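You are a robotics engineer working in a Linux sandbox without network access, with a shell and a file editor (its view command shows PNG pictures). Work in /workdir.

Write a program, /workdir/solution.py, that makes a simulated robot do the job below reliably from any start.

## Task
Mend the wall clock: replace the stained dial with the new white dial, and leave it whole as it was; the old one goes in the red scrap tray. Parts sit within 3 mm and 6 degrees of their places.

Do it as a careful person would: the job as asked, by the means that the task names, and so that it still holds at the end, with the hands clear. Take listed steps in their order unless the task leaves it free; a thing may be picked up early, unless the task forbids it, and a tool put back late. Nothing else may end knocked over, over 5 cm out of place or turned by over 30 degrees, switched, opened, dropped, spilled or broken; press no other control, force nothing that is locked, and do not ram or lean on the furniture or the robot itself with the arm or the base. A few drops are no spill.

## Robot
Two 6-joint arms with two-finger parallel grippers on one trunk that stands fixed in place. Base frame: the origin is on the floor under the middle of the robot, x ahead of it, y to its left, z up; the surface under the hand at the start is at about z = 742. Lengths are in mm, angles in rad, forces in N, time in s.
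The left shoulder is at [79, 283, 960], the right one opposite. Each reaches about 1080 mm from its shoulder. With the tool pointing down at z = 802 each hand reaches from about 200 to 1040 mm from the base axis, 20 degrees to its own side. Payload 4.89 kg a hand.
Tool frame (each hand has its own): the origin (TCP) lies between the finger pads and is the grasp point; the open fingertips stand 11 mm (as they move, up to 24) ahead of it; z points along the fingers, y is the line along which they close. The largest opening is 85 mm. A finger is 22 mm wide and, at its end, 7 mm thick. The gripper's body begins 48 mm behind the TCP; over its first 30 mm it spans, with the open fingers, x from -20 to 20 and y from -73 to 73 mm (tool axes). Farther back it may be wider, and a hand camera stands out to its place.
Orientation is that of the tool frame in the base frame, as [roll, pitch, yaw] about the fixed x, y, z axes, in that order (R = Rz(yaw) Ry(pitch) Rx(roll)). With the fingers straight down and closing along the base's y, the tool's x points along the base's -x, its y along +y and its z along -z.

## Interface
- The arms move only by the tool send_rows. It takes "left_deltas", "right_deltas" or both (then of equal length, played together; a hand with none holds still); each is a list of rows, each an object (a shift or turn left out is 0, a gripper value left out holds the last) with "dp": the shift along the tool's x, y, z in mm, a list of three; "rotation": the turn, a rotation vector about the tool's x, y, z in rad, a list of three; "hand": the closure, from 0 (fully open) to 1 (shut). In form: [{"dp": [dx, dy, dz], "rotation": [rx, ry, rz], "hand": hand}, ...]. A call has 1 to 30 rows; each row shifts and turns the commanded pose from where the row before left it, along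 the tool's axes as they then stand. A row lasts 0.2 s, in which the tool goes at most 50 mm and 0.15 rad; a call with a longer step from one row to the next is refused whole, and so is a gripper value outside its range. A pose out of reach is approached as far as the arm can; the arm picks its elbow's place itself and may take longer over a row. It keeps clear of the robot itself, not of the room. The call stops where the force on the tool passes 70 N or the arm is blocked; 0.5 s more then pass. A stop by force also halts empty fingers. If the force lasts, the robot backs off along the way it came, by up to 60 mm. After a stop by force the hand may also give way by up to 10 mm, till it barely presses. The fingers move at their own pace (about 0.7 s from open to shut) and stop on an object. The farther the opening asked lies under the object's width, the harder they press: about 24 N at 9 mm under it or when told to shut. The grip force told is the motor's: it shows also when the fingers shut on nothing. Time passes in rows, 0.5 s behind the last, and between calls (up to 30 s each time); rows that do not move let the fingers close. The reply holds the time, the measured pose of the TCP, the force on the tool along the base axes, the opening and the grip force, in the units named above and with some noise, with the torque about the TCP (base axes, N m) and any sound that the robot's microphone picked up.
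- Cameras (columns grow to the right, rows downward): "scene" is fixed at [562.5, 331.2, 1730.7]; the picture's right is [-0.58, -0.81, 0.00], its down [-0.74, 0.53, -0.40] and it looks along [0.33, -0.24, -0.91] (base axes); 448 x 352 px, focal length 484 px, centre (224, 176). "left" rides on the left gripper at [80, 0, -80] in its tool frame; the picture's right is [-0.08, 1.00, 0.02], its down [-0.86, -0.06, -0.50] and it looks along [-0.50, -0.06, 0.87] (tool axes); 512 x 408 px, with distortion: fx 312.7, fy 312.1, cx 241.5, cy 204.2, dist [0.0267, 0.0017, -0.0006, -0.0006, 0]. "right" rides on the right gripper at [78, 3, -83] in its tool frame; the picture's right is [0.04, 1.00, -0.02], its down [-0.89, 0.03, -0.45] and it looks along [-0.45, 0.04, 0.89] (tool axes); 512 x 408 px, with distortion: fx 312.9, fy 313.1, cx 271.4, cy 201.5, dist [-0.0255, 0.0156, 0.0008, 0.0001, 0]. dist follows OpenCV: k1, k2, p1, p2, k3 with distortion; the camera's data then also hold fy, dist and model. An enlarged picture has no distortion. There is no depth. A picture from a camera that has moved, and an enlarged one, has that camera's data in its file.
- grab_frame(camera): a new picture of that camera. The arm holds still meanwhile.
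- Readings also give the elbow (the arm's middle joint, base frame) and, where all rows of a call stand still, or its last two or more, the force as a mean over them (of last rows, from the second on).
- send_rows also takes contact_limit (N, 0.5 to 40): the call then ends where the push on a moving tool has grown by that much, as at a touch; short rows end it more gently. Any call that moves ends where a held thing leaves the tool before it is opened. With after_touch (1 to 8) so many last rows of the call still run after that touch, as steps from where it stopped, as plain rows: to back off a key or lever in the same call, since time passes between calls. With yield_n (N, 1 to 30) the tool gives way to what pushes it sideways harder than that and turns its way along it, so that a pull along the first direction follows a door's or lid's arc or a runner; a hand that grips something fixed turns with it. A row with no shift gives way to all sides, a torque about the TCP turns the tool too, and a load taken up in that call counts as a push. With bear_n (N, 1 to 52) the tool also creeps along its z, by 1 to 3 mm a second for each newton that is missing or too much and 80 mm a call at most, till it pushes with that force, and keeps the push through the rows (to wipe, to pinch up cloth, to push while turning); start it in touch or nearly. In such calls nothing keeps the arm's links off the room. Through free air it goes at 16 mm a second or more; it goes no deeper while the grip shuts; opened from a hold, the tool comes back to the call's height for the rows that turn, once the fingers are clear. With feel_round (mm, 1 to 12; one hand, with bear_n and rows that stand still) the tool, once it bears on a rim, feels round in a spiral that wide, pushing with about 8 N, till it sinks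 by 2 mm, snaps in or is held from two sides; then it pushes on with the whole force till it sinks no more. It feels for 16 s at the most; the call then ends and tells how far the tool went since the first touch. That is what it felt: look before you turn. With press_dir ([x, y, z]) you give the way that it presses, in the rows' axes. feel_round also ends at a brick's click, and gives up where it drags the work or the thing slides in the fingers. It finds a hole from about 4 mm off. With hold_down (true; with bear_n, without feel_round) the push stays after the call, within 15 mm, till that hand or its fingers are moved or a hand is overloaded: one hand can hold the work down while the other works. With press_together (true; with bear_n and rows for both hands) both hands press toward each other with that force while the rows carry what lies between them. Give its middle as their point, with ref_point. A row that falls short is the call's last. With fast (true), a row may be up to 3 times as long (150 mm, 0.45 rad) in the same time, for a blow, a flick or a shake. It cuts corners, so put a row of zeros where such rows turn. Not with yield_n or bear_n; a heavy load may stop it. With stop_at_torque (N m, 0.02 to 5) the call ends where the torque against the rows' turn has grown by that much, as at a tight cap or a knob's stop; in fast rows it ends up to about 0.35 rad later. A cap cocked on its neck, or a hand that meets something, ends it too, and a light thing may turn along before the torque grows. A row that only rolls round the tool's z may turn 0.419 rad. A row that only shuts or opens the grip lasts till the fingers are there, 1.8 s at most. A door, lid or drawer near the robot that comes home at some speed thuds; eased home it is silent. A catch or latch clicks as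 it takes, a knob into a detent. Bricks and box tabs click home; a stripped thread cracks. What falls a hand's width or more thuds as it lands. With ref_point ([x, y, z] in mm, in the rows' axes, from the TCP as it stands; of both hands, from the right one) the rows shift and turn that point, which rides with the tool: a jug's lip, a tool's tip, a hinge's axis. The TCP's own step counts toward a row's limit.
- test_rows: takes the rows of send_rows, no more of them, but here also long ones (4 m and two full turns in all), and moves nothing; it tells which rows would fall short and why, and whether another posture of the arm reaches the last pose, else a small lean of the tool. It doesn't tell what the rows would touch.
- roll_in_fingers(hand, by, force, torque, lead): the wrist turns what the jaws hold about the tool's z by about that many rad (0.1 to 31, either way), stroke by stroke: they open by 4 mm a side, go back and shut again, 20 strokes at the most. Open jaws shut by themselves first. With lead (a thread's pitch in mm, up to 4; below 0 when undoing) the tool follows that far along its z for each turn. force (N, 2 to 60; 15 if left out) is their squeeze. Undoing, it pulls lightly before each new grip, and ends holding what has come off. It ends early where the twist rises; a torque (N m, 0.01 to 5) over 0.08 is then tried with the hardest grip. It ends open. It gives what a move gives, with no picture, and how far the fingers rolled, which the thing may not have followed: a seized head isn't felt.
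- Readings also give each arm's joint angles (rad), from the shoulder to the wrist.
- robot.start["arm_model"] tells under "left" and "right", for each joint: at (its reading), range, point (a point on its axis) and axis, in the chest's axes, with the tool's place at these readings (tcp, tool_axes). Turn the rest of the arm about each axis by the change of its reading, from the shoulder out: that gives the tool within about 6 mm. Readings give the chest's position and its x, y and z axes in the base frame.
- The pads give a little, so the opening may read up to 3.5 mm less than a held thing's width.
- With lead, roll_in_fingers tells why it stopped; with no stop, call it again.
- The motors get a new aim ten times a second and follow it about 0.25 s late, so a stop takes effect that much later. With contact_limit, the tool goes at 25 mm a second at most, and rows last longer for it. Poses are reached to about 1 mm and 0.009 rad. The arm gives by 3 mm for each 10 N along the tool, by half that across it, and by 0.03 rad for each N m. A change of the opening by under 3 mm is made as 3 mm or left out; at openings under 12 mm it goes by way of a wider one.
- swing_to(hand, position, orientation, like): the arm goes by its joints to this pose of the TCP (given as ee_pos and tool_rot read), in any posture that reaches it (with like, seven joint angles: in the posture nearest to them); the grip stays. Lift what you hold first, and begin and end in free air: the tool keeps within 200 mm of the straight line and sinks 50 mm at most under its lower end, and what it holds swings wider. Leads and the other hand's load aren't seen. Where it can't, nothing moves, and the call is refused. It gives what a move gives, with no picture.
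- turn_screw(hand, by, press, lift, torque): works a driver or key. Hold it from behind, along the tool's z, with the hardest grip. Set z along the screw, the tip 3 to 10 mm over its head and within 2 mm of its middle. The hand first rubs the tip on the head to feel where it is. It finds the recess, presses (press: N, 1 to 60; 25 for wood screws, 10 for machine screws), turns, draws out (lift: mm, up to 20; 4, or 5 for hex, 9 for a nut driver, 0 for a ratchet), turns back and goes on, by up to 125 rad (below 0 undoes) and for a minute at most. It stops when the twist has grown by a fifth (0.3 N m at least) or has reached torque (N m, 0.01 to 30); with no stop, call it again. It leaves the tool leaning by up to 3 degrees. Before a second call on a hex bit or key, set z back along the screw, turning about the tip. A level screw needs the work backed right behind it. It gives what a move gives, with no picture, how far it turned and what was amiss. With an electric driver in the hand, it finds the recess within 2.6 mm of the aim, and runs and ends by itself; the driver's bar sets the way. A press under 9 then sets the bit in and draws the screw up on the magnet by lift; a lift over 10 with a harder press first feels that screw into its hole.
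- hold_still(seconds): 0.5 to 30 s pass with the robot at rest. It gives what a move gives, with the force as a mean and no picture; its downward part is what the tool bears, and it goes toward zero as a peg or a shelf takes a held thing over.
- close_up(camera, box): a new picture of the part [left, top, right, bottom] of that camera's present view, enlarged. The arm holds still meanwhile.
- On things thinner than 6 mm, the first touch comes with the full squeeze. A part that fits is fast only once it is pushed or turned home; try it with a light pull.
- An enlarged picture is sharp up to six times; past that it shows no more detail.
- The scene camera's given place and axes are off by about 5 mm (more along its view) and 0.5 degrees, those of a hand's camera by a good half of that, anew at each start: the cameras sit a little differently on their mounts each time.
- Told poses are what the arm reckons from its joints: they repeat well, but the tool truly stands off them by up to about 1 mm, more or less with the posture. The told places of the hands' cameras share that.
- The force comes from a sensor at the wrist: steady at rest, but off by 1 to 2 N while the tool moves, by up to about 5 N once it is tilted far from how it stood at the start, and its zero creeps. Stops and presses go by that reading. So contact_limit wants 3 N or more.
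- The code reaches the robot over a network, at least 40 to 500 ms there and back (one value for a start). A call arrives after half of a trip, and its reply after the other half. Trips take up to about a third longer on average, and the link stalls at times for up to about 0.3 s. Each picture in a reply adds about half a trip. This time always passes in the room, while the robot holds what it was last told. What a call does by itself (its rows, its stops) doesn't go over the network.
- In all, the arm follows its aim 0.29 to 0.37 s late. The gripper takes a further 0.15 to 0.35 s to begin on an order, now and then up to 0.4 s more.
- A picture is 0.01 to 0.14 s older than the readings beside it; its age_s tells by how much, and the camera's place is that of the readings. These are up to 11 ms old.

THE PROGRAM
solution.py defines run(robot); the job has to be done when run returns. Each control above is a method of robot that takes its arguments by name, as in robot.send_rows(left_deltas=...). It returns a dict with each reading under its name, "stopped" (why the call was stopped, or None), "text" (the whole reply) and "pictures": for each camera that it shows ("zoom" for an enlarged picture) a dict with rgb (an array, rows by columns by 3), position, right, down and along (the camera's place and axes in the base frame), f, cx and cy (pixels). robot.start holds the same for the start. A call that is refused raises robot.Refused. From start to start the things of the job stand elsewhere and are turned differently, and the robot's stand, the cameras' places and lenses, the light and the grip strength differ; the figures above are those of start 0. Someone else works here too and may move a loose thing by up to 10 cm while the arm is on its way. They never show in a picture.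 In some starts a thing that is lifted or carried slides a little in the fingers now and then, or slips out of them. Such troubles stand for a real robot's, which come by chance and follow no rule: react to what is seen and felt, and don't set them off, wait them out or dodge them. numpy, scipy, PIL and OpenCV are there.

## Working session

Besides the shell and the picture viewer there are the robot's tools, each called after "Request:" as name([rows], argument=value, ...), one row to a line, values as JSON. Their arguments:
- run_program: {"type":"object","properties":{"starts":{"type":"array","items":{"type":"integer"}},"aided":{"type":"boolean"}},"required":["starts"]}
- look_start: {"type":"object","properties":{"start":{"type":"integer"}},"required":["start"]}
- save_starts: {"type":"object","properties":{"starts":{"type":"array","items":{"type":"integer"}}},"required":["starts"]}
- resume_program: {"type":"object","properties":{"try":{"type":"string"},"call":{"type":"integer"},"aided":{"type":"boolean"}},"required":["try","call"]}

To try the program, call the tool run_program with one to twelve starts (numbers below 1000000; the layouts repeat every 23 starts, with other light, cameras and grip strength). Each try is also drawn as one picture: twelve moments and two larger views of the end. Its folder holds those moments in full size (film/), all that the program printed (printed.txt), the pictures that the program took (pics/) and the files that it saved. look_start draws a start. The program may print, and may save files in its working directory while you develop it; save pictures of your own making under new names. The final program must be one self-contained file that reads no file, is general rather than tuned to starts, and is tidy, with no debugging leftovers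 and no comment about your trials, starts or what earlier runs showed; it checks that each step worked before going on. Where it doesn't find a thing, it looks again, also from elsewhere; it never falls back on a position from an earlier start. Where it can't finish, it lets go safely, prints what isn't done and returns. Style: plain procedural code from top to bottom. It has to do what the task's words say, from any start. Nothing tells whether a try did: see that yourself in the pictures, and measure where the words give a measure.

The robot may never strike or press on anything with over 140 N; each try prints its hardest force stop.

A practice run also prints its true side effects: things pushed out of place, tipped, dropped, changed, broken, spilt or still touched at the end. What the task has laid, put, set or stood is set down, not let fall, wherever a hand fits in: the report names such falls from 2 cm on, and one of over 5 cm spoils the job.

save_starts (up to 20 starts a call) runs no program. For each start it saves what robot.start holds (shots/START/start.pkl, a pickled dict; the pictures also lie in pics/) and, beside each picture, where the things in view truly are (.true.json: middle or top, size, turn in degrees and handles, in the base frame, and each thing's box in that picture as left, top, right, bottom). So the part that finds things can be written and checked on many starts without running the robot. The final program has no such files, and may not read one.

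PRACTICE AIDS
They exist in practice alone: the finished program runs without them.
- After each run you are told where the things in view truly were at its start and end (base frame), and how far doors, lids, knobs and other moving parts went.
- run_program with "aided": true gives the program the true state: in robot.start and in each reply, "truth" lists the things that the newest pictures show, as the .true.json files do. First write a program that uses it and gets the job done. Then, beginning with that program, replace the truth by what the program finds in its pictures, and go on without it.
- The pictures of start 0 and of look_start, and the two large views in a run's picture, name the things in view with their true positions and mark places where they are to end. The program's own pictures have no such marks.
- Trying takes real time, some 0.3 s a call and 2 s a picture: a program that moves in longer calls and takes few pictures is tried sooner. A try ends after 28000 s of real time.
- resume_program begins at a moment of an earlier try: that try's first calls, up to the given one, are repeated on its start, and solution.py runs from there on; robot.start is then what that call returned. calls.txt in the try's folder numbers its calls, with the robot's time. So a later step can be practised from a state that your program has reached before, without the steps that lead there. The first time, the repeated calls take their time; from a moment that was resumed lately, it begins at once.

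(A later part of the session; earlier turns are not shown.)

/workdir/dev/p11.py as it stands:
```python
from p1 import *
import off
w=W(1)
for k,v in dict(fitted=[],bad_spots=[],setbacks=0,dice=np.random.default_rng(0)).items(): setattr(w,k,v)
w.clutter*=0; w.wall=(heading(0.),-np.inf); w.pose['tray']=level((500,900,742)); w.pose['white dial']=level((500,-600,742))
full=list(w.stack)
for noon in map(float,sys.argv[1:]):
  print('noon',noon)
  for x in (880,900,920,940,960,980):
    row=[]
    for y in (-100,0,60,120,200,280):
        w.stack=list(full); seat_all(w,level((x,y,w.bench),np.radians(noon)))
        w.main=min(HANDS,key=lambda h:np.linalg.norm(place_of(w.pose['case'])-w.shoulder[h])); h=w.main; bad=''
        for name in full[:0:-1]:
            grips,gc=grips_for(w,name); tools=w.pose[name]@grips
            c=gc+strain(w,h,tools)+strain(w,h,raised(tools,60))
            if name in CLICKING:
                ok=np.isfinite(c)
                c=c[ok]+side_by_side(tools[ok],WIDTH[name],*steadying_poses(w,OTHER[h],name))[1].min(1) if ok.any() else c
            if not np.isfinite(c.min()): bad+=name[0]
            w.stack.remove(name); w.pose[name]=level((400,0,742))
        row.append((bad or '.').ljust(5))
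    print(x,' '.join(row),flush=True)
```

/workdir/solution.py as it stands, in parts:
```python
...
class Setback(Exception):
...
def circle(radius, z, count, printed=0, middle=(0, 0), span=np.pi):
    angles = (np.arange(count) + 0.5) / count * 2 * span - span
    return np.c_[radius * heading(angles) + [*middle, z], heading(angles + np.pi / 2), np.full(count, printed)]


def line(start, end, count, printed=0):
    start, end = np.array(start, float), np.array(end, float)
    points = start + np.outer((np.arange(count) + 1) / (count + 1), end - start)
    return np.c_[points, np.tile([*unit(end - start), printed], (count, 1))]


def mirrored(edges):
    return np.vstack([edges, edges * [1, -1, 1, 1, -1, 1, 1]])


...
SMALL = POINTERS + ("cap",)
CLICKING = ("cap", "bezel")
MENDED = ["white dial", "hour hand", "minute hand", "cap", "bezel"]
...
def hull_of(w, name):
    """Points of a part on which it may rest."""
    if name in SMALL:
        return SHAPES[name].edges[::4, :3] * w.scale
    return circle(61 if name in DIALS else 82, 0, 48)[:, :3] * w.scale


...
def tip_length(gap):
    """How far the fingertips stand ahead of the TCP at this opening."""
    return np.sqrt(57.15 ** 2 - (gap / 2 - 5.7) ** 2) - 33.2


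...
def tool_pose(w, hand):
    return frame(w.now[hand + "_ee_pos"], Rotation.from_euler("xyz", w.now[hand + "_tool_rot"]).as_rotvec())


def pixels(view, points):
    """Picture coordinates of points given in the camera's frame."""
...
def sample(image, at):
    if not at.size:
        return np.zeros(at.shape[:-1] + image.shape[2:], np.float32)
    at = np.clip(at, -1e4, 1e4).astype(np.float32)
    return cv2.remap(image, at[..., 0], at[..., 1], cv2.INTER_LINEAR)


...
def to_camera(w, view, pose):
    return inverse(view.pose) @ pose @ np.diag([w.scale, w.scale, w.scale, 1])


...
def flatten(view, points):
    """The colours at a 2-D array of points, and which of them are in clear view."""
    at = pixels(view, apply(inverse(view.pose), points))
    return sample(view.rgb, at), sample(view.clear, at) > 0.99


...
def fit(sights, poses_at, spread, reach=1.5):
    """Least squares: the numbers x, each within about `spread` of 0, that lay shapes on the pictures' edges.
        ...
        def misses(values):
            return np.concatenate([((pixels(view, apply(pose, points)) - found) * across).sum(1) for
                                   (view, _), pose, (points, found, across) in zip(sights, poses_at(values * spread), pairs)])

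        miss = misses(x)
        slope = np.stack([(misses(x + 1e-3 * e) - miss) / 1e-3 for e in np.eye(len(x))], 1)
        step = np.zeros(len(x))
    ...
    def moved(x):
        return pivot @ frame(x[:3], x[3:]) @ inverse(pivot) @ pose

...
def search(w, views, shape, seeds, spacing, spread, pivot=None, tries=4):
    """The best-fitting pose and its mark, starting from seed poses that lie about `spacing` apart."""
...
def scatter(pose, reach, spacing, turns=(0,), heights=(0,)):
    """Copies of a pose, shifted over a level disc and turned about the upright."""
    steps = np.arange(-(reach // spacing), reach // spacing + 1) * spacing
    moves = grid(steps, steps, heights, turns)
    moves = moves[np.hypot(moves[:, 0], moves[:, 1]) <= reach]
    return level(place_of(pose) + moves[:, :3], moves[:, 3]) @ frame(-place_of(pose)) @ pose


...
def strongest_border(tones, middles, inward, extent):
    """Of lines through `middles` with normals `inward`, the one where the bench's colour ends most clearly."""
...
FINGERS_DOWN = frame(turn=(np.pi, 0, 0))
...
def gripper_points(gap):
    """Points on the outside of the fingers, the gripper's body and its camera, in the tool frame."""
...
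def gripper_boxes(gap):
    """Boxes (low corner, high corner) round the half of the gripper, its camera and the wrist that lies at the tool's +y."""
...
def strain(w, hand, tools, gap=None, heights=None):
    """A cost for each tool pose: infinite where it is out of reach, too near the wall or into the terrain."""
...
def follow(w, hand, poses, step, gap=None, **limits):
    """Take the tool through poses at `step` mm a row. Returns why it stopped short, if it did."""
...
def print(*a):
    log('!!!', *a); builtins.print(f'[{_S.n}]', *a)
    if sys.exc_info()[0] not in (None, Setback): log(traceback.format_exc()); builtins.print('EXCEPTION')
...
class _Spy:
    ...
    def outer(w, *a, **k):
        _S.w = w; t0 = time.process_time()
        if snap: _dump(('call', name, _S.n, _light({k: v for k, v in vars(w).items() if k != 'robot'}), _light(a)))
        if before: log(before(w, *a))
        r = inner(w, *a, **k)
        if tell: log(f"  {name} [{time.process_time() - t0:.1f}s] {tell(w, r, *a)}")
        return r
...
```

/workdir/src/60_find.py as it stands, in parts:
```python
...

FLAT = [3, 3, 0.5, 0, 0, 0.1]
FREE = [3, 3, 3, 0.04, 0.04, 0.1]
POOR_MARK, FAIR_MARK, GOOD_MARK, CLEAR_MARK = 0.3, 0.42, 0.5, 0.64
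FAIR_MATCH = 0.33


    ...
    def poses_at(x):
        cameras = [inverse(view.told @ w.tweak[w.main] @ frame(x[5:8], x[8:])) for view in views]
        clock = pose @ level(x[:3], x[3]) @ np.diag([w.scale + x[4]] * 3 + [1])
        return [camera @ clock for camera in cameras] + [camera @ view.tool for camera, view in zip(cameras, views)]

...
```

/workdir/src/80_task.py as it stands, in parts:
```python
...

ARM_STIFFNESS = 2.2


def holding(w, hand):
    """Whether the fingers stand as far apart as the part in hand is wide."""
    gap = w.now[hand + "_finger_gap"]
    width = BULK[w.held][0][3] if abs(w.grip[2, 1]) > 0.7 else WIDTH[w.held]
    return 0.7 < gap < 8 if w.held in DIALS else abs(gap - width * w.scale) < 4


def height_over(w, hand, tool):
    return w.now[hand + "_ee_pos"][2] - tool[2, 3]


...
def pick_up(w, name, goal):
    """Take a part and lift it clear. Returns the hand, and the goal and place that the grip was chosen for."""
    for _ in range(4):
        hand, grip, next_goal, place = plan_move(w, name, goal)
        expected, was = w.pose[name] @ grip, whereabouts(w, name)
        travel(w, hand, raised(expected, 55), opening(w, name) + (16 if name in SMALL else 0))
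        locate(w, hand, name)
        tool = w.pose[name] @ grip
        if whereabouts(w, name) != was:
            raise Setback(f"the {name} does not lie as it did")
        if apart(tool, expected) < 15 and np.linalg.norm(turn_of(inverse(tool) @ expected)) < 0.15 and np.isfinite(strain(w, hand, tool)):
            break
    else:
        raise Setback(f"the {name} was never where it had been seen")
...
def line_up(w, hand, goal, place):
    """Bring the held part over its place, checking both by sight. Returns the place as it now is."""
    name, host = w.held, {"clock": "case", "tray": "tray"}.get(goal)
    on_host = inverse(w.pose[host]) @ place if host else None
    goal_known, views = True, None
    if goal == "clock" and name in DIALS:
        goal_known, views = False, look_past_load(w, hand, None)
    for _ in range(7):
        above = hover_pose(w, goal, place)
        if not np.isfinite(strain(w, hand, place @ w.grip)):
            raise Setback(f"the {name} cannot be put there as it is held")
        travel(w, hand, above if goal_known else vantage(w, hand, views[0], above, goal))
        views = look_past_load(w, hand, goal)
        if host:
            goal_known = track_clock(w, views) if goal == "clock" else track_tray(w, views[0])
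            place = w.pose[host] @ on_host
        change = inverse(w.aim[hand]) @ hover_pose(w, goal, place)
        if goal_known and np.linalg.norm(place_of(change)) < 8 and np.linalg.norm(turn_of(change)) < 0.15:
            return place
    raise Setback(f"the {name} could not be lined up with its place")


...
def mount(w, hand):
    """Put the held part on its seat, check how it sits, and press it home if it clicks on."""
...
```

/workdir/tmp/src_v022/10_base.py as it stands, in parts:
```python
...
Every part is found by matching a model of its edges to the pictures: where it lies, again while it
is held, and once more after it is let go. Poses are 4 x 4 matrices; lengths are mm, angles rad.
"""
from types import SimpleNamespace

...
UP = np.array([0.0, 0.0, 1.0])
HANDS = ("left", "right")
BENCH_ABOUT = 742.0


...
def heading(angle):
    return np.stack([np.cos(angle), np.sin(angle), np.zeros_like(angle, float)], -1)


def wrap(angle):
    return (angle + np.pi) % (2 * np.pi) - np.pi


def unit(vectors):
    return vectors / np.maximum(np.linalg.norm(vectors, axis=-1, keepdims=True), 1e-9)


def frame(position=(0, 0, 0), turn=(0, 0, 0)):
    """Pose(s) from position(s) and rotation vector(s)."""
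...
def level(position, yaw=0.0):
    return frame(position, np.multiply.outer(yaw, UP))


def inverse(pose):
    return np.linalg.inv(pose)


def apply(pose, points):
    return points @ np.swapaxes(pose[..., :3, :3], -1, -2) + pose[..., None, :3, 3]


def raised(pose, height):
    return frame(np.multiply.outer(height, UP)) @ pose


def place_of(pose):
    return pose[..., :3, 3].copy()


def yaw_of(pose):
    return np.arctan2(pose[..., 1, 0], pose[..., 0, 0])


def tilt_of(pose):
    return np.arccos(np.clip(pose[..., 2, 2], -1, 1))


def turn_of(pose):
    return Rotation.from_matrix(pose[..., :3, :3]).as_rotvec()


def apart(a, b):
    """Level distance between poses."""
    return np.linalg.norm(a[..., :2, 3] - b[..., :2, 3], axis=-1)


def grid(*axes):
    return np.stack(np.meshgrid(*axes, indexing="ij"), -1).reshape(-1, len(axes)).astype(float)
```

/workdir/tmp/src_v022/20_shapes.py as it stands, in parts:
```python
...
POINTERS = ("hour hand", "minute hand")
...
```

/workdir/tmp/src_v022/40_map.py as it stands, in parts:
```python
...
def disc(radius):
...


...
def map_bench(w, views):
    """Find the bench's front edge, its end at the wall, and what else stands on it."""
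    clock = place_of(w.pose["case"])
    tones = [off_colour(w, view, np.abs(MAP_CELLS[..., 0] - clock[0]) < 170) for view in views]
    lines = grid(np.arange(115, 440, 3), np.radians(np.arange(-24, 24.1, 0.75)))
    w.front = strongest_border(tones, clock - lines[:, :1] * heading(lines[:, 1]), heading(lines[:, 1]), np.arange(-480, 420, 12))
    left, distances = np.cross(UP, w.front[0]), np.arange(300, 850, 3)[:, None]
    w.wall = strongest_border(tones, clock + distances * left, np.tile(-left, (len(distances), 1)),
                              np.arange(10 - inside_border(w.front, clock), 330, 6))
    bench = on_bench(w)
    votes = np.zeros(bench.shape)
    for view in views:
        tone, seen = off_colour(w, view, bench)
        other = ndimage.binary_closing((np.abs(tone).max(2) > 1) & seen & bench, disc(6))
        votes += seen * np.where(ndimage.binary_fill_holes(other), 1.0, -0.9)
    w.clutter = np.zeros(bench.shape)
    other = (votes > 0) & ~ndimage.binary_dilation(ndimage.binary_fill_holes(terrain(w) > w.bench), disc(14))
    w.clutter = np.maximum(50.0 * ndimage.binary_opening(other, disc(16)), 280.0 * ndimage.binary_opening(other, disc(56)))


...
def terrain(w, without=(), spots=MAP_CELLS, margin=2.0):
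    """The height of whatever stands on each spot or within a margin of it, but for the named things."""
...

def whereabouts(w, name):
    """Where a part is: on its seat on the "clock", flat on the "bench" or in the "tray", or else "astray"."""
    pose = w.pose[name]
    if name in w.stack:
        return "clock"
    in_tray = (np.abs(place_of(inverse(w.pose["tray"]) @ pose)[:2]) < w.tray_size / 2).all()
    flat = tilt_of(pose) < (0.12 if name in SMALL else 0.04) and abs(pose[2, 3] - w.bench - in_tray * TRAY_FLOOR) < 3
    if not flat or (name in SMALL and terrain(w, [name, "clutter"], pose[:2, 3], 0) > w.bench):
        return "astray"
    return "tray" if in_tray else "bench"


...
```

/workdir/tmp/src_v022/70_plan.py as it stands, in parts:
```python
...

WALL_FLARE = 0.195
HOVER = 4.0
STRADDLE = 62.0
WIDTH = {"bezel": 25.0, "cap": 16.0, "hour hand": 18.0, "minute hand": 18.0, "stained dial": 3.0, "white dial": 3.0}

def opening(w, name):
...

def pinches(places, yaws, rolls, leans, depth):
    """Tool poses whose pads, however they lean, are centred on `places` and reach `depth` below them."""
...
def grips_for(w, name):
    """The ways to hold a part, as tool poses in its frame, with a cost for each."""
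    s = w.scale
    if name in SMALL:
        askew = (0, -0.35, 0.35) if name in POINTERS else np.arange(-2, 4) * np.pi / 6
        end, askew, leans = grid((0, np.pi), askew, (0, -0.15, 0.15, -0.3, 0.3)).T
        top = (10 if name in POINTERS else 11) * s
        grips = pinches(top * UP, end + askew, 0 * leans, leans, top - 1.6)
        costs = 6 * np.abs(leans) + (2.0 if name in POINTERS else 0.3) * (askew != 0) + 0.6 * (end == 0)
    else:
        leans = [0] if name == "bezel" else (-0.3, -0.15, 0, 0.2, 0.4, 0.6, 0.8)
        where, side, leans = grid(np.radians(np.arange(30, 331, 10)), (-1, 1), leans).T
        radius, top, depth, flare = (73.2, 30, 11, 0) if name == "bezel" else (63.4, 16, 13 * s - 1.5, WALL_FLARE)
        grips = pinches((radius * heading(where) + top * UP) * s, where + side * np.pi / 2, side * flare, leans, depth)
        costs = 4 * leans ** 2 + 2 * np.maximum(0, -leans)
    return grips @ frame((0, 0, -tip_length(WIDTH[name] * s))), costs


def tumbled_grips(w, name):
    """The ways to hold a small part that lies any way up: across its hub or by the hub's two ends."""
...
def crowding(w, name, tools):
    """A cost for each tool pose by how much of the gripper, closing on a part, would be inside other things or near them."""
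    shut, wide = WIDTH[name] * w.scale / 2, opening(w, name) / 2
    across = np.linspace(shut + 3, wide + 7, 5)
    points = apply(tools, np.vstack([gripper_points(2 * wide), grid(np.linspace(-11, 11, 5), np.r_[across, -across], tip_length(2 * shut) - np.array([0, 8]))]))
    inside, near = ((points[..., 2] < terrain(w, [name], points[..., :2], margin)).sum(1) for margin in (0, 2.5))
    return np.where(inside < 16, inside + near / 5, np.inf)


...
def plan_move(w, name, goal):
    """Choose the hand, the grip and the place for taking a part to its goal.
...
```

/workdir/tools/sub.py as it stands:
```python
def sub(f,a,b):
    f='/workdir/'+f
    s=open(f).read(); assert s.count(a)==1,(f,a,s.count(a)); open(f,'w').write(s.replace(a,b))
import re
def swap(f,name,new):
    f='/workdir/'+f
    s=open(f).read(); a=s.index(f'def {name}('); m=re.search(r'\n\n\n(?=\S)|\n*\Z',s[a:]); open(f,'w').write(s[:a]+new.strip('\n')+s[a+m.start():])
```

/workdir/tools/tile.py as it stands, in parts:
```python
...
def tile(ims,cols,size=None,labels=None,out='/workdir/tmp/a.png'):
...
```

```bash
cd /workdir && cat > tmp/e.py <<'E'
import sys; sys.path.insert(0,'tools')
from sub import *
sub('src/70_plan.py', '''        askew = (0, -0.35, 0.35) if name in POINTERS else np.arange(-2, 4) * np.pi / 6
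        end, askew, leans = grid((0, np.pi), askew, (0, -0.15, 0.15, -0.3, 0.3)).T
        top = (10 if name in POINTERS else 11) * s
        grips = pinches(top * UP, end + askew, 0 * leans, leans, top - 1.6)
        costs = 6 * np.abs(leans) + (2.0 if name in POINTERS else 0.3) * (askew != 0) + 0.6 * (end == 0)
''', '''        askew = np.arange(-3, 4) * 0.35 if name in POINTERS else np.arange(-2, 4) * np.pi / 6
        end, askew, leans = grid((0, np.pi), askew, (0, -0.15, 0.15, -0.3, 0.3)).T
        top, over_blade = (10 if name in POINTERS else 11) * s, (name in POINTERS) & (np.abs(askew) > 0.5)
        grips = pinches(top * UP, end + askew, 0 * leans, leans, top - 1.6 - 1.7 * over_blade)
        costs = 6 * np.abs(leans) + (2.0 if name in POINTERS else 0.3) * (askew != 0) + 0.6 * (end == 0)
        costs += 4 * over_blade * np.abs(askew)
''')
sub('src/70_plan.py', '''    inside, near = ((points[..., 2] < terrain(w, [name], points[..., :2], margin)).sum(1) for margin in (0, 2.5))
''', '''    inside = (points[..., 2] < terrain(w, [name, "clutter"], points[..., :2], 0)).sum(1)
    near = (points[..., 2] < terrain(w, [name], points[..., :2], 2.5)).sum(1)
''')
sub('src/80_task.py', '''    for _ in range(4):
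        hand, grip, next_goal, place = plan_move(w, name, goal)
''', '''    for _ in range(4):
        w.clutter[known_ground(w)] = 0
        hand, grip, next_goal, place = plan_move(w, name, goal)
''')
sub('src/40_map.py', '''    w.clutter = np.zeros(bench.shape)
    other = (votes > 0) & ~ndimage.binary_dilation(ndimage.binary_fill_holes(terrain(w) > w.bench), disc(14))
''', '''    other = (votes > 0) & ~ndimage.binary_dilation(known_ground(w), disc(14))
''')
sub('src/40_map.py', '''def whereabouts(w, name):
''', '''def known_ground(w):
    """The cells that the clock, its parts and the tray cover."""
    return ndimage.binary_fill_holes(terrain(w, ["clutter"]) > w.bench)


def whereabouts(w, name):
''')
E
python3 tmp/e.py && ./build.sh && cd dev && (python3 p11.py -20 > ../tmp/a.txt & python3 p11.py 20 > ../tmp/b.txt; wait; cat ../tmp/a.txt ../tmp/b.txt); head -12 off.py
```

```text
noon -20.0
880 .     .     .     .     .     .    
900 .     .     .     .     .     b    
920 .     .     .     .     .     bc   
940 .     ch    .     .     .     bc   
960 .     bcmh  c     .     b     bc   
980 bc    bcmh  bcmh  bc    bc    bc   
noon 20.0
880 .     .     .     .     .     .    
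900 .     .     .     .     .     b    
920 .     .     .     .     .     bc   
940 .     .     .     .     .     bc   
960 .     bcmh  .     c     b     bc   
980 bch   bcmh  bcmh  bc    bc    bc   
import sys,glob,pickle,json,time; sys.path[:0]=['/workdir/tools']
from tile import tile
for f in sorted(glob.glob('/workdir/src/*.py')): exec(compile(open(f).read(),f,'exec'))
np.set_printoptions(precision=2,suppress=True,linewidth=200)
def shot(s):
    st=pickle.load(open(f'/workdir/shots/{s}/start.pkl','rb')); T={}
    for f in glob.glob(f'/workdir/shots/{s}/pics/*.true.json'):
        for t in json.load(open(f))['things']: T[t['name']]=t
    w=SimpleNamespace(now=st,tweak={c:np.eye(4) for c in('scene','left','right')},mount={},scale=1.0,pose={},stack=[],last_view={},bench=742.,held={})
    return w,{c:make_view(w,c,st['pictures'][c]) for c in('scene','left','right')},T
def draw(w,view,items,k=2):
    im=cv2.resize((view.rgb*(0.6+0.4*view.clear[...,None])+(1-view.clear[...,None])*[0,0,50]).astype(np.uint8),None,fx=k,fy=k)
```

```bash
cd /workdir && cat src/*.py > tmp/before.py && awk 'length>120 {print substr(FILENAME,5,2) ":" FNR ":" $0}' src/*.py
```

```text
20:22:    """Walls (radius, bottom, top) are cylinders whose outlines count as edges; `share` of the edges has to be in view."""
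20:38:NOON_MARKS = np.vstack([mirrored(circle(1.5, 39, 6, middle=(70.4, 7.8))), circle(15.8, 11.6, 24, middle=(112.4, 0), span=2.2),
20:104:            edges.append(np.c_[apply(pose, shape.edges[:, :3]), shape.edges[:, 3:6] @ pose[:3, :3].T, shape.edges[:, 6]])
30:141:    profile = sum(sample(smooth, (at + k * along)[:, None] + steps[:, None] * across[:, None]) for k in (-1.5, 0, 1.5)) / 3
30:146:    merit = ((here > before) & (here >= after) & (here > 2.5)) * np.sqrt(np.abs(here)) * np.exp(-1.5 * (steps / reach) ** 2)
30:162:        reaches = [1.5 + shrink * reach * view.fx / np.linalg.norm(place_of(pose)) for (view, _), pose in zip(sights, poses)]
30:168:                                   (view, _), pose, (points, found, across) in zip(sights, poses_at(values * spread), pairs)])
30:187:    return moved(fit([(view, shape) for view in views], lambda x: [to_camera(w, view, moved(x)) for view in views], spread))
40:66:    w.front = strongest_border(tones, clock - lines[:, :1] * heading(lines[:, 1]), heading(lines[:, 1]), np.arange(-480, 420, 12))
40:77:    w.clutter = np.maximum(50.0 * ndimage.binary_opening(other, disc(16)), 280.0 * ndimage.binary_opening(other, disc(56)))
50:15:    pan = np.arctan2(wrist[..., 1], wrist[..., 0]) + np.arcsin(np.clip(offset / np.hypot(wrist[..., 0], wrist[..., 1]), -1, 1))
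50:27:                        grid((-19, 19), (half + 4, half + 30), (tip - 44,)), grid((-20, 20), (0, 30, 60 + gap / 7), (-50,)),
50:33:    """Boxes (low corner, high corner) round the half of the gripper, its camera and the wrist that lies at the tool's +y."""
50:35:    sizes = ((11, half, half + 7, tip - 5, tip), (11, half, half + 14, tip - 24, tip - 5), (11, half, half + 14, tip - 40, tip - 24),
50:47:        points = np.vstack([grid(np.linspace(low[0], high[0], 3), np.unique([-high[1], -low[1], low[1], high[1]]), high[2:])
50:60:    costs = np.maximum(0, span - 775) / 25 + np.abs(roll) / 8 + np.maximum(0, np.abs(roll) - 2.5) * 4 + np.maximum(0, 30 - room) / 20
50:81:    lengths = np.r_[0, np.cumsum(np.maximum(np.linalg.norm(shifts, axis=1) / step, np.linalg.norm(turns, axis=1) / 0.12) + 1e-9)]
50:109:        if apart(goal, tool_pose(w, hand)) < 0.6 and np.linalg.norm(place_of(miss)) < 1 and np.linalg.norm(turn_of(miss)) < 0.008:
50:136:        points = np.vstack([points] + [apply(inverse(w.grip), middle + radius * spokes) for middle, radius in zip(middles, radii)])
50:169:    choices = grid(np.radians(np.arange(0, 360, 15)), (-0.6, -0.4, -0.2, 0, 0.2, 0.4), (distance, distance + 40, distance + 90))
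50:173:    costs = (strain(w, hand, tools, 85, terrain(w) + 25) + np.abs(wrap(choices[:, 0] - wanted)) * (0.3 if yaw is None else 2)
60:41:    for turn, lean, distance in ((0, 0, 230), (1.3, -0.4, 200), (0, -0.4, 200), (-1.5, 0.2, 200), (-0.7, 0, 260), (0.7, 0, 260)):
60:43:        pose, mark = search(w, [view], shape, scatter(level(target - top), 120, 4, heights=(-12, 0, 12)), 4, [3, 3, 6, 0, 0, 0])
60:55:    *middle, ratio = np.linalg.lstsq(np.c_[np.tile(np.eye(3), (len(views), 1)), -rays.ravel()], eyes.ravel(), rcond=None)[0]
60:108:        pose, mark = search(w, views[:1], shape, scatter(before, reach, spacing), spacing, [2, 2, 0, 0, 0, 0], tries=1 + reach // 40)
60:167:        red, other = (ndimage.uniform_filter(np.maximum(sign * turned, 0), 2 * np.round(w.tray_size / 4 - 0.5) + 1) for sign in (1, -1))
60:179:    colours, seen = flatten(view, apply(pose, (np.arange(12, 30, 2)[:, None, None] * heading(np.arange(0, 6.28, 0.2)) + 3 * UP) * w.scale))
60:202:    merit = (inner[..., 0] / (inner[..., 1] + 1e-3) - around[..., 0] / (around[..., 1] + 1e-3)) * (inner[..., 1] > 0.7) * (around[..., 1] > 0.3)
60:218:    return apply(pose, grid((-radii[0] - margin, (middles[:, 0] + radii).max()), (-radii[0] - margin, radii[0] + margin), (0, heights[0])))
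60:248:    """The points near a spot that may be a small part's middle, as all views show a lump of brass there; and how clearly."""
60:256:        patches = cv2.GaussianBlur(ndimage.white_tophat(np.maximum(yellow, np.percentile(yellow, 80)), 21) * seen, (0, 0), 3)
60:261:    good = (np.linalg.norm((points - spot)[:, :2], axis=1) < reach) & (points[:, 2] < terrain(w, [name], points[:, :2], 10) + 16)
60:272:    middles = w.dice.choice(np.vstack([points, spot]), count, p=weights / weights.sum()) + w.dice.uniform(-0.8, 0.8, (count, 3))
60:281:    poses = frame(spot + reach * np.sqrt(w.dice.random((count, 1))) * heading(w.dice.uniform(0, 2 * np.pi, count)), slant)
60:340:    regions = [(last, 50)] * (name not in SMALL) + [(last, 130)] + [(last + 180 * way, 130) for way in heading(np.arange(6) * np.pi / 3)]
60:388:        slips = grid(np.arange(-12, 13, 4), [0], (-4, 0, 4), (-0.08, 0, 0.08), np.arange(-0.6, 0.61, 0.075), (-0.06, 0, 0.06))
70:16:    ahead = np.minimum(21 * np.cos(slant) - np.maximum(0, depth - 21 * np.sin(slant)) * np.tan(slant), depth / np.tan(slant))
70:48:    grips = np.vstack(middles[:, None] @ frame(turn=np.outer(swing, [0, 1, 0])) @ frame(np.c_[along, 0 * deep, deep - tip]))
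70:57:    """A cost for each tool pose by how much of the gripper, closing on a part, would be inside other things or near them."""
70:60:    points = apply(tools, np.vstack([gripper_points(2 * wide), grid(np.linspace(-11, 11, 5), np.r_[across, -across], tip_length(2 * shut) - np.array([0, 8]))]))
70:72:    lowest = np.minimum(apply(poses, hull_of(w, name))[..., 2].min(-1), apply(tools, gripper_points(WIDTH[name]))[..., 2].min(-1) - 0.5)
70:102:    """Touches that hold the clock down at its middle while a part is pulled off: on the cap, or on the dial either side of it."""
70:134:    return strain(w, hand, tools, opening(w, name), terrain(w, [name, ignoring])) / 2 + strain(w, hand, raised(tools, 60)) / 2
70:141:    grips, grip_costs = tumbled_grips(w, name) if name in SMALL and whereabouts(w, name) == "astray" else grips_for(w, name)
70:147:    taking = {hand: here[best] + (hand != w.main) + (strain(w, hand, tools) + strain(w, hand, raised(tools, 60))) / 2 for hand in HANDS}
70:159:        onward = np.min([(there[hand] + grip_costs + (hand != w.main) + leaving[hand].min(0)).min(1) for hand in hands], axis=0)
80:46:    """Take the second hand off the clock and out of the way. Fingers that spring back may stop a move, which then goes on."""
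80:66:        for hold, stretch in ((20, 5), (30, 9), (45, 14), (52, 20)) if name == "bezel" else ((20, 8), (35, 17), (48, 27), (52, 38)):
80:69:            free = "pop" in w.heard or (height_over(w, hand, start) > 4 and slack - w.now[hand + "_force"][2] < 5 and holding(w, hand))
80:92:        if apart(tool, expected) < 15 and np.linalg.norm(turn_of(inverse(tool) @ expected)) < 0.15 and np.isfinite(strain(w, hand, tool)):
80:153:        groups = [apply(w.pose["case"], edges[:, :3] * w.scale) for edges in (line(32 * UP, 66 * UP, 5), NOON_MARKS, circle(75, 32, 20))]
80:158:    costs = (strain(w, hand, tools, 0, terrain(w, [w.held])) + 5 * hidden + apart(tools, above) / 200 + apart(tools, w.aim[hand]) / 400
80:159:             + np.abs(wrap(yaw_of(tools) - yaw_of(above))) + (tools[:, 2, 3] - above[2, 3]) / 50 + (apart(tools, w.aim[hand]) < 15))
80:205:    touched = follow(w, hand, [raised(tool, 4)], 4, contact_limit=4) or follow(w, hand, [raised(tool, -6)], 0.8, contact_limit=3)
80:218:    return np.hypot(*off[:2, 3]) < 2 and abs(off[2, 3]) < 2 and tilt_of(off) < 0.035 and (name in CLICKING or abs(yaw_of(off)) < 0.06)
80:349:    return [(name, "tray" if name == "stained dial" else "bench") for name in off] + [(name, "clock") for name in MENDED[good:]]
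```

```bash
cd /workdir && cat > tmp/e.py <<'E'
import glob
R = {}
def r(key, text, count=1): R[key] = (text.strip('\n'), count)
r('20:22', '''
    """Walls (radius, bottom, top) are cylinders whose outlines count as edges; `share` of all edges must be in view."""
''')
r('20:38', '''
NOON_MARKS = np.vstack([mirrored(circle(1.5, 39, 6, middle=(70.4, 7.8))),
                        circle(15.8, 11.6, 24, middle=(112.4, 0), span=2.2),
''')
r('20:104', '''
            points, tangents = apply(pose, shape.edges[:, :3]), shape.edges[:, 3:6] @ pose[:3, :3].T
            edges.append(np.c_[points, tangents, shape.edges[:, 6]])
''')
r('30:141', '''
    section = steps[:, None] * across[:, None]
    profile = sum(sample(smooth, (at + k * along)[:, None] + section) for k in (-1.5, 0, 1.5)) / 3
''')
r('30:146', '''
    peak = (here > before) & (here >= after) & (here > 2.5)
    merit = peak * np.sqrt(np.abs(here)) * np.exp(-1.5 * (steps / reach) ** 2)
''')
r('30:162', '''
        reaches = [1.5 + shrink * reach * view.fx / np.linalg.norm(place_of(pose))
                   for (view, _), pose in zip(sights, poses)]
''')
r('30:167', '''
            return np.concatenate([((pixels(view, apply(pose, points)) - found) * across).sum(1)
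                                   for (view, _), pose, (points, found, across)
                                   in zip(sights, poses_at(values * spread), pairs)])
''', 2)
r('30:187', '''
    sights = [(view, shape) for view in views]
    return moved(fit(sights, lambda x: [to_camera(w, view, moved(x)) for view in views], spread))
''')
r('40:66', '''
    inward = heading(lines[:, 1])
    w.front = strongest_border(tones, clock - lines[:, :1] * inward, inward, np.arange(-480, 420, 12))
''')
r('40:77', '''
    small, large = (ndimage.binary_opening(other, disc(radius)) for radius in (16, 56))
    w.clutter = np.maximum(50.0 * small, 280.0 * large)
''')
r('50:15', '''
    distance = np.hypot(wrist[..., 0], wrist[..., 1])
    pan = np.arctan2(wrist[..., 1], wrist[..., 0]) + np.arcsin(np.clip(offset / distance, -1, 1))
''')
r('50:27', '''
                        grid((-19, 19), (half + 4, half + 30), (tip - 44,)),
                        grid((-20, 20), (0, 30, 60 + gap / 7), (-50,)),
''')
r('50:33', '''
    """Boxes (low corner, high corner) round the gripper, its camera and the wrist, on the tool's +y side."""
''')
r('50:35', '''
    sizes = ((11, half, half + 7, tip - 5, tip), (11, half, half + 14, tip - 24, tip - 5),
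             (11, half, half + 14, tip - 40, tip - 24),
''')
r('50:47', '''
        points = np.vstack([grid(np.linspace(x0, x1, 3), np.unique([-y1, -y0, y0, y1]), [front])
                            for (x0, y0, _), (x1, y1, front) in gripper_boxes(moved)])
''', 2)
r('50:60', '''
    costs = (np.maximum(0, span - 775) / 25 + np.abs(roll) / 8 + np.maximum(0, np.abs(roll) - 2.5) * 4
             + np.maximum(0, 30 - room) / 20)
''')
r('50:81', '''
    durations = np.maximum(np.linalg.norm(shifts, axis=1) / step, np.linalg.norm(turns, axis=1) / 0.12)
    lengths = np.r_[0, np.cumsum(durations + 1e-9)]
''')
r('50:109', '''
        if apart(goal, tool_pose(w, hand)) < 0.6 and within(miss, 1, 0.008):
''')
r('50:169', '''
    yaws, leans, distances = grid(np.radians(np.arange(0, 360, 15)), (-0.6, -0.4, -0.2, 0, 0.2, 0.4),
                                  distance + np.array([0, 40, 90])).T
    tools = level(point, yaws) @ FINGERS_DOWN @ frame(turn=np.outer(leans, [0, 1, 0]))
    tools = tools @ frame(-place_of(w.mount[hand]) - np.outer(distances, unit(np.array([-0.4, 0, 1]))))
    swing = 0.3 * wrap(yaws - yaw_of(w.aim[hand])) if yaw is None else 2 * wrap(yaws - yaw)
    costs = (strain(w, hand, tools, 85, terrain(w) + 25) + np.abs(swing) + 2 * np.abs(leans - lean)
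             + (distances - distance) / 50)
''', 6)
r('60:41', '''
    for turn, lean, distance in SURVEY_SIDES:
''')
r('60:43', '''
        seeds = scatter(level(target - top), 120, 4, heights=(-12, 0, 12))
        pose, mark = search(w, [view], shape, seeds, 4, [3, 3, 6, 0, 0, 0])
''')
r('60:55', '''
    crossing = np.c_[np.tile(np.eye(3), (len(views), 1)), -rays.ravel()]
    *middle, ratio = np.linalg.lstsq(crossing, eyes.ravel(), rcond=None)[0]
''')
r('60:108', '''
        seeds = scatter(before, reach, spacing)
        pose, mark = search(w, views[:1], shape, seeds, spacing, [2, 2, 0, 0, 0, 0], tries=1 + reach // 40)
''')
r('60:167', '''
        red, other = (ndimage.uniform_filter(np.maximum(sign * turned, 0), window) for sign in (1, -1))
''')
r('60:164', '''
    window, results = 2 * np.round(w.tray_size / 4 - 0.5) + 1, []
''')
r('60:179', '''
    face = np.arange(12, 30, 2)[:, None, None] * heading(np.arange(0, 6.28, 0.2)) + 3 * UP
    colours, seen = flatten(view, apply(pose, face * w.scale))
''')
r('60:202', '''
    merit = inner[..., 0] / (inner[..., 1] + 1e-3) - around[..., 0] / (around[..., 1] + 1e-3)
    merit *= (inner[..., 1] > 0.7) & (around[..., 1] > 0.3)
''')
r('60:218', '''
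    half = radii[0] + margin
    return apply(pose, grid((-half, (middles[:, 0] + radii).max()), (-half, half), (0, heights[0])))
''')
r('60:248', '''
    """The points near a spot at which all views show a lump of brass, as of a small part; and how clearly they do."""
''')
r('60:256', '''
        patches = ndimage.white_tophat(np.maximum(yellow, np.percentile(yellow, 80)), 21)
        patches = cv2.GaussianBlur(patches * seen, (0, 0), 3)
''')
r('60:261', '''
    good = np.linalg.norm((points - spot)[:, :2], axis=1) < reach
    good &= points[:, 2] < terrain(w, [name], points[:, :2], 10) + 16
''')
r('60:272', '''
    middles = w.dice.choice(np.vstack([points, spot]), count, p=weights / weights.sum())
    middles += w.dice.uniform(-0.8, 0.8, (count, 3))
''')
r('60:281', '''
    offsets = reach * np.sqrt(w.dice.random((count, 1))) * heading(w.dice.uniform(0, 2 * np.pi, count))
    poses = frame(spot + offsets, slant)
''')
r('60:340', '''
    regions = [(last, 50)] * (name not in SMALL) + [(last, 130)]
    regions += [(last + 180 * way, 130) for way in heading(np.arange(6) * np.pi / 3)]
''')
r('60:388', '''
        slips = grid(np.arange(-12, 13, 4), [0], (-4, 0, 4),
                     (-0.08, 0, 0.08), np.arange(-0.6, 0.61, 0.075), (-0.06, 0, 0.06))
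''')
r('70:16', '''
    ahead = 21 * np.cos(slant) - np.maximum(0, depth - 21 * np.sin(slant)) * np.tan(slant)
    ahead = np.minimum(ahead, depth / np.tan(slant))
''')
r('70:48', '''
    holds = frame(turn=np.outer(swing, [0, 1, 0])) @ frame(np.c_[along, 0 * deep, deep - tip])
    grips = np.vstack(middles[:, None] @ holds)
''')
r('70:57', '''
    """A cost for each tool pose by how much of the gripper, closing on a part, would be in or near other things."""
''')
r('70:60', '''
    swept = grid(np.linspace(-11, 11, 5), np.r_[across, -across], tip_length(2 * shut) - np.array([0, 8]))
    points = apply(tools, np.vstack([gripper_points(2 * wide), swept]))
''')
r('70:72', '''
    lowest = np.minimum(apply(poses, hull_of(w, name))[..., 2].min(-1),
                        apply(tools, gripper_points(WIDTH[name]))[..., 2].min(-1) - 0.5)
''')
r('70:102', '''
    """Touches that hold the clock down at its middle against a pull: on the cap, or on the dial either side of it."""
''')
r('70:134', '''
    there = strain(w, hand, tools, opening(w, name), terrain(w, [name, ignoring]))
    return (there + strain(w, hand, raised(tools, 60))) / 2
''')
r('70:141', '''
    tumbled = name in SMALL and whereabouts(w, name) == "astray"
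    grips, grip_costs = tumbled_grips(w, name) if tumbled else grips_for(w, name)
''')
r('70:147', '''
    taking = {hand: here[best] + (hand != w.main) + (strain(w, hand, tools) + strain(w, hand, raised(tools, 60))) / 2
              for hand in HANDS}
''')
r('70:159', '''
        onward = np.min([(there[hand] + grip_costs + (hand != w.main) + leaving[hand].min(0)).min(1)
                         for hand in hands], axis=0)
''')
r('80:46', '''
    """Take the second hand off the clock and aside. Fingers that spring back may stop a move, which then goes on."""
''')
r('80:66', '''
        for hold, stretch in PULLS[name]:
''')
r('80:69', '''
            eased = height_over(w, hand, start) > 4 and slack - w.now[hand + "_force"][2] < 5
            free = "pop" in w.heard or (eased and holding(w, hand))
''')
r('80:92', '''
        as_expected = apart(tool, expected) < 15 and np.linalg.norm(turn_of(inverse(tool) @ expected)) < 0.15
        if as_expected and np.isfinite(strain(w, hand, tool)):
''')
r('80:153', '''
        landmarks = line(32 * UP, 66 * UP, 5), NOON_MARKS, circle(75, 32, 20)
        groups = [apply(w.pose["case"], edges[:, :3] * w.scale) for edges in landmarks]
''')
r('80:158', '''
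    detour = (apart(tools, above) / 200 + apart(tools, w.aim[hand]) / 400 + (tools[:, 2, 3] - above[2, 3]) / 50
              + np.abs(wrap(yaw_of(tools) - yaw_of(above))))
    costs = strain(w, hand, tools, 0, terrain(w, [w.held])) + 5 * hidden + detour + (apart(tools, w.aim[hand]) < 15)
''', 2)
r('80:205', '''
    touched = (follow(w, hand, [raised(tool, 4)], 4, contact_limit=4)
               or follow(w, hand, [raised(tool, -6)], 0.8, contact_limit=3))
''')
r('80:218', '''
    well_turned = name in CLICKING or abs(yaw_of(off)) < 0.06
    return np.hypot(*off[:2, 3]) < 2 and abs(off[2, 3]) < 2 and tilt_of(off) < 0.035 and well_turned
''')
r('80:349', '''
    removals = [(name, "tray" if name == "stained dial" else "bench") for name in off]
    return removals + [(name, "clock") for name in MENDED[good:]]
''')
for f in sorted(glob.glob('src/*.py')):
    L = open(f).read().split('\n')
    for key in sorted((k for k in R if k[:2] == f[4:6]), key=lambda k: -int(k[3:])):
        n = int(key[3:]) - 1; text, count = R[key]
        if count > 1 or len(L[n]) <= 120: print(key, [l.strip()[:50] for l in L[n:n + count]])
        L[n:n + count] = text.split('\n')
    open(f, 'w').write('\n'.join(L))
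import sys; sys.path.insert(0,'tools')
from sub import *
sub('src/10_base.py', '''def grid(*axes):
''', '''def within(change, shift, turn):
    """Whether a change of pose is smaller than this shift and this turn."""
    return np.linalg.norm(place_of(change)) < shift and np.linalg.norm(turn_of(change)) < turn


def grid(*axes):
    """All combinations of the values along the axes, one to a row."""
''')
sub('src/80_task.py', 'if goal_known and np.linalg.norm(place_of(change)) < 8 and np.linalg.norm(turn_of(change)) < 0.15:', 'if goal_known and within(change, 8, 0.15):')
sub('src/80_task.py', '''ARM_STIFFNESS = 2.2
''', '''ARM_STIFFNESS = 2.2  # N per mm
# Ever harder pulls: the force that holds the clock down, and how far the pulling hand aims above its grip.
PULLS = {"bezel": ((20, 5), (30, 9), (45, 14), (52, 20)), "cap": ((20, 8), (35, 17), (48, 27), (52, 38))}
''')
sub('src/60_find.py', '''FLAT = [3, 3, 0.5, 0, 0, 0.1]
FREE = [3, 3, 3, 0.04, 0.04, 0.1]
POOR_MARK, FAIR_MARK, GOOD_MARK, CLEAR_MARK = 0.3, 0.42, 0.5, 0.64
FAIR_MATCH = 0.33
''', '''# How far a fit may shift and turn a part that lies flat, and one that does not.
FLAT = [3, 3, 0.5, 0, 0, 0.1]
FREE = [3, 3, 3, 0.04, 0.04, 0.1]
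# Grades of agreement: marks for edges, a match for numerals.
POOR_MARK, FAIR_MARK, GOOD_MARK, CLEAR_MARK = 0.3, 0.42, 0.5, 0.64
FAIR_MATCH = 0.33
# Where a hand's camera looks at the clock from: turn, lean and distance.
SURVEY_SIDES = ((0, 0, 230), (1.3, -0.4, 200), (0, -0.4, 200), (-1.5, 0.2, 200), (-0.7, 0, 260), (0.7, 0, 260))
''')
sub('src/70_plan.py', '''WALL_FLARE = 0.195
HOVER = 4.0
STRADDLE = 62.0
WIDTH''', '''WALL_FLARE = 0.195  # how far a dial's wall leans outward
HOVER = 4.0  # the height from which fingers feel their way down
STRADDLE = 62.0  # the opening of the fingers that stand either side of the cap
# How wide each part is where it is gripped.
WIDTH''')
sub('src/10_base.py', '''is held, and once more after it is let go. Poses are 4 x 4 matrices; lengths are mm, angles rad.
''', '''is held, and once more after it is let go. Poses are 4 x 4 matrices; lengths are mm, angles rad.
`w` holds all that is known of the robot and the work (see new_world).
''')
sub('src/10_base.py', 'BENCH_ABOUT = 742.0\n', 'BENCH_ABOUT = 742.0  # a first guess, till the height is measured\n')
E
python3 tmp/e.py && ./build.sh final && awk 'length>120' solution.py; wc -l solution.py; python3 -m pyflakes solution.py; python3 - <<'E'
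import ast
t=ast.parse(open('/workdir/solution.py').read())
print([f.name for f in t.body if isinstance(f,ast.FunctionDef) and not ast.get_docstring(f)])
src=open('/workdir/solution.py').read()
import re
print('unused',[f.name for f in t.body if isinstance(f,ast.FunctionDef) and len(re.findall(r'\b'+f.name+r'\b',src))<2])
E
```

```text
30:167 ['return np.concatenate([((pixels(view, apply(pose, ', '(view, _), pose, (points, found, across) in zip(si']
50:169 ['choices = grid(np.radians(np.arange(0, 360, 15)), ', 'tools = level(point, choices[:, 0]) @ FINGERS_DOWN', 'tools = tools @ frame(-place_of(w.mount[hand]) - n', 'wanted = yaw_of(w.aim[hand]) if yaw is None else y', 'costs = (strain(w, hand, tools, 85, terrain(w) + 2', '+ 2 * np.abs(choices[:, 1] - lean) + (choices[:, 2']
50:47 ['points = np.vstack([grid(np.linspace(low[0], high[', 'for low, high in gripper_boxes(moved)])']
60:164 ['results = []']
80:158 ['costs = (strain(w, hand, tools, 0, terrain(w, [w.h', '+ np.abs(wrap(yaw_of(tools) - yaw_of(above))) + (t']
        points = np.vstack([points] + [apply(inverse(w.grip), middle + radius * spokes) for middle, radius in zip(middles, radii)])
1894 solution.py
['heading', 'wrap', 'unit', 'level', 'inverse', 'apply', 'raised', 'place_of', 'yaw_of', 'tilt_of', 'turn_of', 'circle', 'line', 'mirrored', 'hand_shape', 'seat_of', 'top_of', 'tool_pose', 'sample', 'listen', 'look', 'to_camera', 'with_mask', 'mark_of', 'finger_sight', 'map_plane', 'map_value', 'disc', 'inside_border', 'on_bench', 'send', 'move', 'set_gap', 'rest_pose', 'rest', 'set_clock', 'spot_tray', 'corners_of', 'middle_of', 'look_from_two_sides', 'near_post', 'opening', 'height_over', 'post_top', 'let_go', 'snapped', 'run']
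unused []
python3.13: No module named pyflakes
```

```bash
cd /workdir && cat > tmp/e.py <<'E'
import sys,glob,re; sys.path.insert(0,'tools')
from sub import *
sub('src/50_motion.py','''        points = np.vstack([points] + [apply(inverse(w.grip), middle + radius * spokes) for middle, radius in zip(middles, radii)])
''','''        load = np.vstack([middle + radius * spokes for middle, radius in zip(middles, radii)])
        points = np.vstack([points, apply(inverse(w.grip), load)])
''')
D={'heading':'Level unit vector(s) at this angle from the x axis.',
'level':'Upright pose(s), turned by yaw.',
'apply':'Points, given in the frame of the pose(s), in the frame outside.',
'hand_shape':"A clock hand: a hub, and a blade whose one side runs through these corners.",
'sample':"The image's values at a 2-D array of picture coordinates.",
'listen':'Note the sounds that a reply tells of.',
'to_camera':"What takes a shape at this pose into the camera's frame, in mm.",
'finger_sight':'The open fingers as something to fit in this view.',
'inside_border':"How far points lie on the bench's side of a border (inward normal, offset).",
'send':'Play rows. Returns why they were stopped, if they were.',
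'move':'Like follow, but a stop is a setback.',
'set_clock':'Take the case to stand at this pose, and what is on it to have moved along.',
'spot_tray':'Find the tray as the largest red rectangle on the bench.',
'corners_of':'The corners of a box round a part.',
'look_from_two_sides':'Two enlarged pictures of where a part may lie.',
'opening':'How wide the fingers open to take a part or to let it go.',
'height_over':'How far the hand now stands above a tool pose.',
'let_go':'Open the fingers and draw them back.'}
for f in glob.glob('src/*.py'):
    s=open(f).read()
    for k,d in D.items(): s=re.sub(r'(?m)^(def %s\(.*\):\n)'%k, lambda m: m.group(1)+'    """'+d+'"""\n', s)
    open(f,'w').write(s)
E
python3 tmp/e.py && ./build.sh final && awk 'length>120' solution.py; python3 - <<'E'
# undefined-name check
import ast,builtins,symtable
src=open('/workdir/solution.py').read(); top=symtable.symtable(src,'s','exec')
G={s.get_name() for s in top.get_symbols() if s.is_assigned() or s.is_imported() or s.is_namespace()}|set(dir(builtins))
used=set()
def walk(t):
    for s in t.get_symbols():
        if s.is_global() and s.is_referenced():
            used.add(s.get_name())
            if s.get_name() not in G: print('undefined',t.get_name(),s.get_name())
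        if t is not top and s.is_local() and not s.is_referenced() and s.get_name()!='_' and not any(s.get_name() in [x.get_name() for x in c.get_symbols()] for c in t.get_children()) and not s.get_name().startswith('.'): print('unused local',t.get_name(),s.get_name())
    for c in t.get_children(): walk(c)
walk(top); print('unused globals',G-set(dir(builtins))-used)
import re; print('blank runs',[src[:m.start()].count('\n') for m in re.finditer(r'\n{4,}',src)], [src[:m.start()].count('\n') for m in re.finditer(r'[^\n]\n\n?(def |# -----)',src)])
E
cat > dev/askew.py <<'E'
# ---- forced over-blade grips
_gf = grips_for
def grips_for(w, name):
    g, c = _gf(w, name)
    if name in POINTERS:
        end, askew, leans = grid((0, np.pi), np.arange(-3, 4) * 0.35, (0, -0.15, 0.15, -0.3, 0.3)).T
        c = c + 20 * (np.abs(askew) < (0.9 if name == 'hour hand' else 0.5)) + 10 * (leans < 0.2)
    return g, c
E
./build.sh dev/askew.py
```

```text
unused local shaded rise
unused local fit reach
unused local fit shrink
unused local refine shape
unused local lambda x
unused local lambda x
unused local route spokes
unused local rest_pose w
unused local survey_clock sighted
unused local poses_at clock
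unused local plan_move place_costs
unused globals {'run'}
blank runs [] [22, 99, 232, 333, 1801]
```

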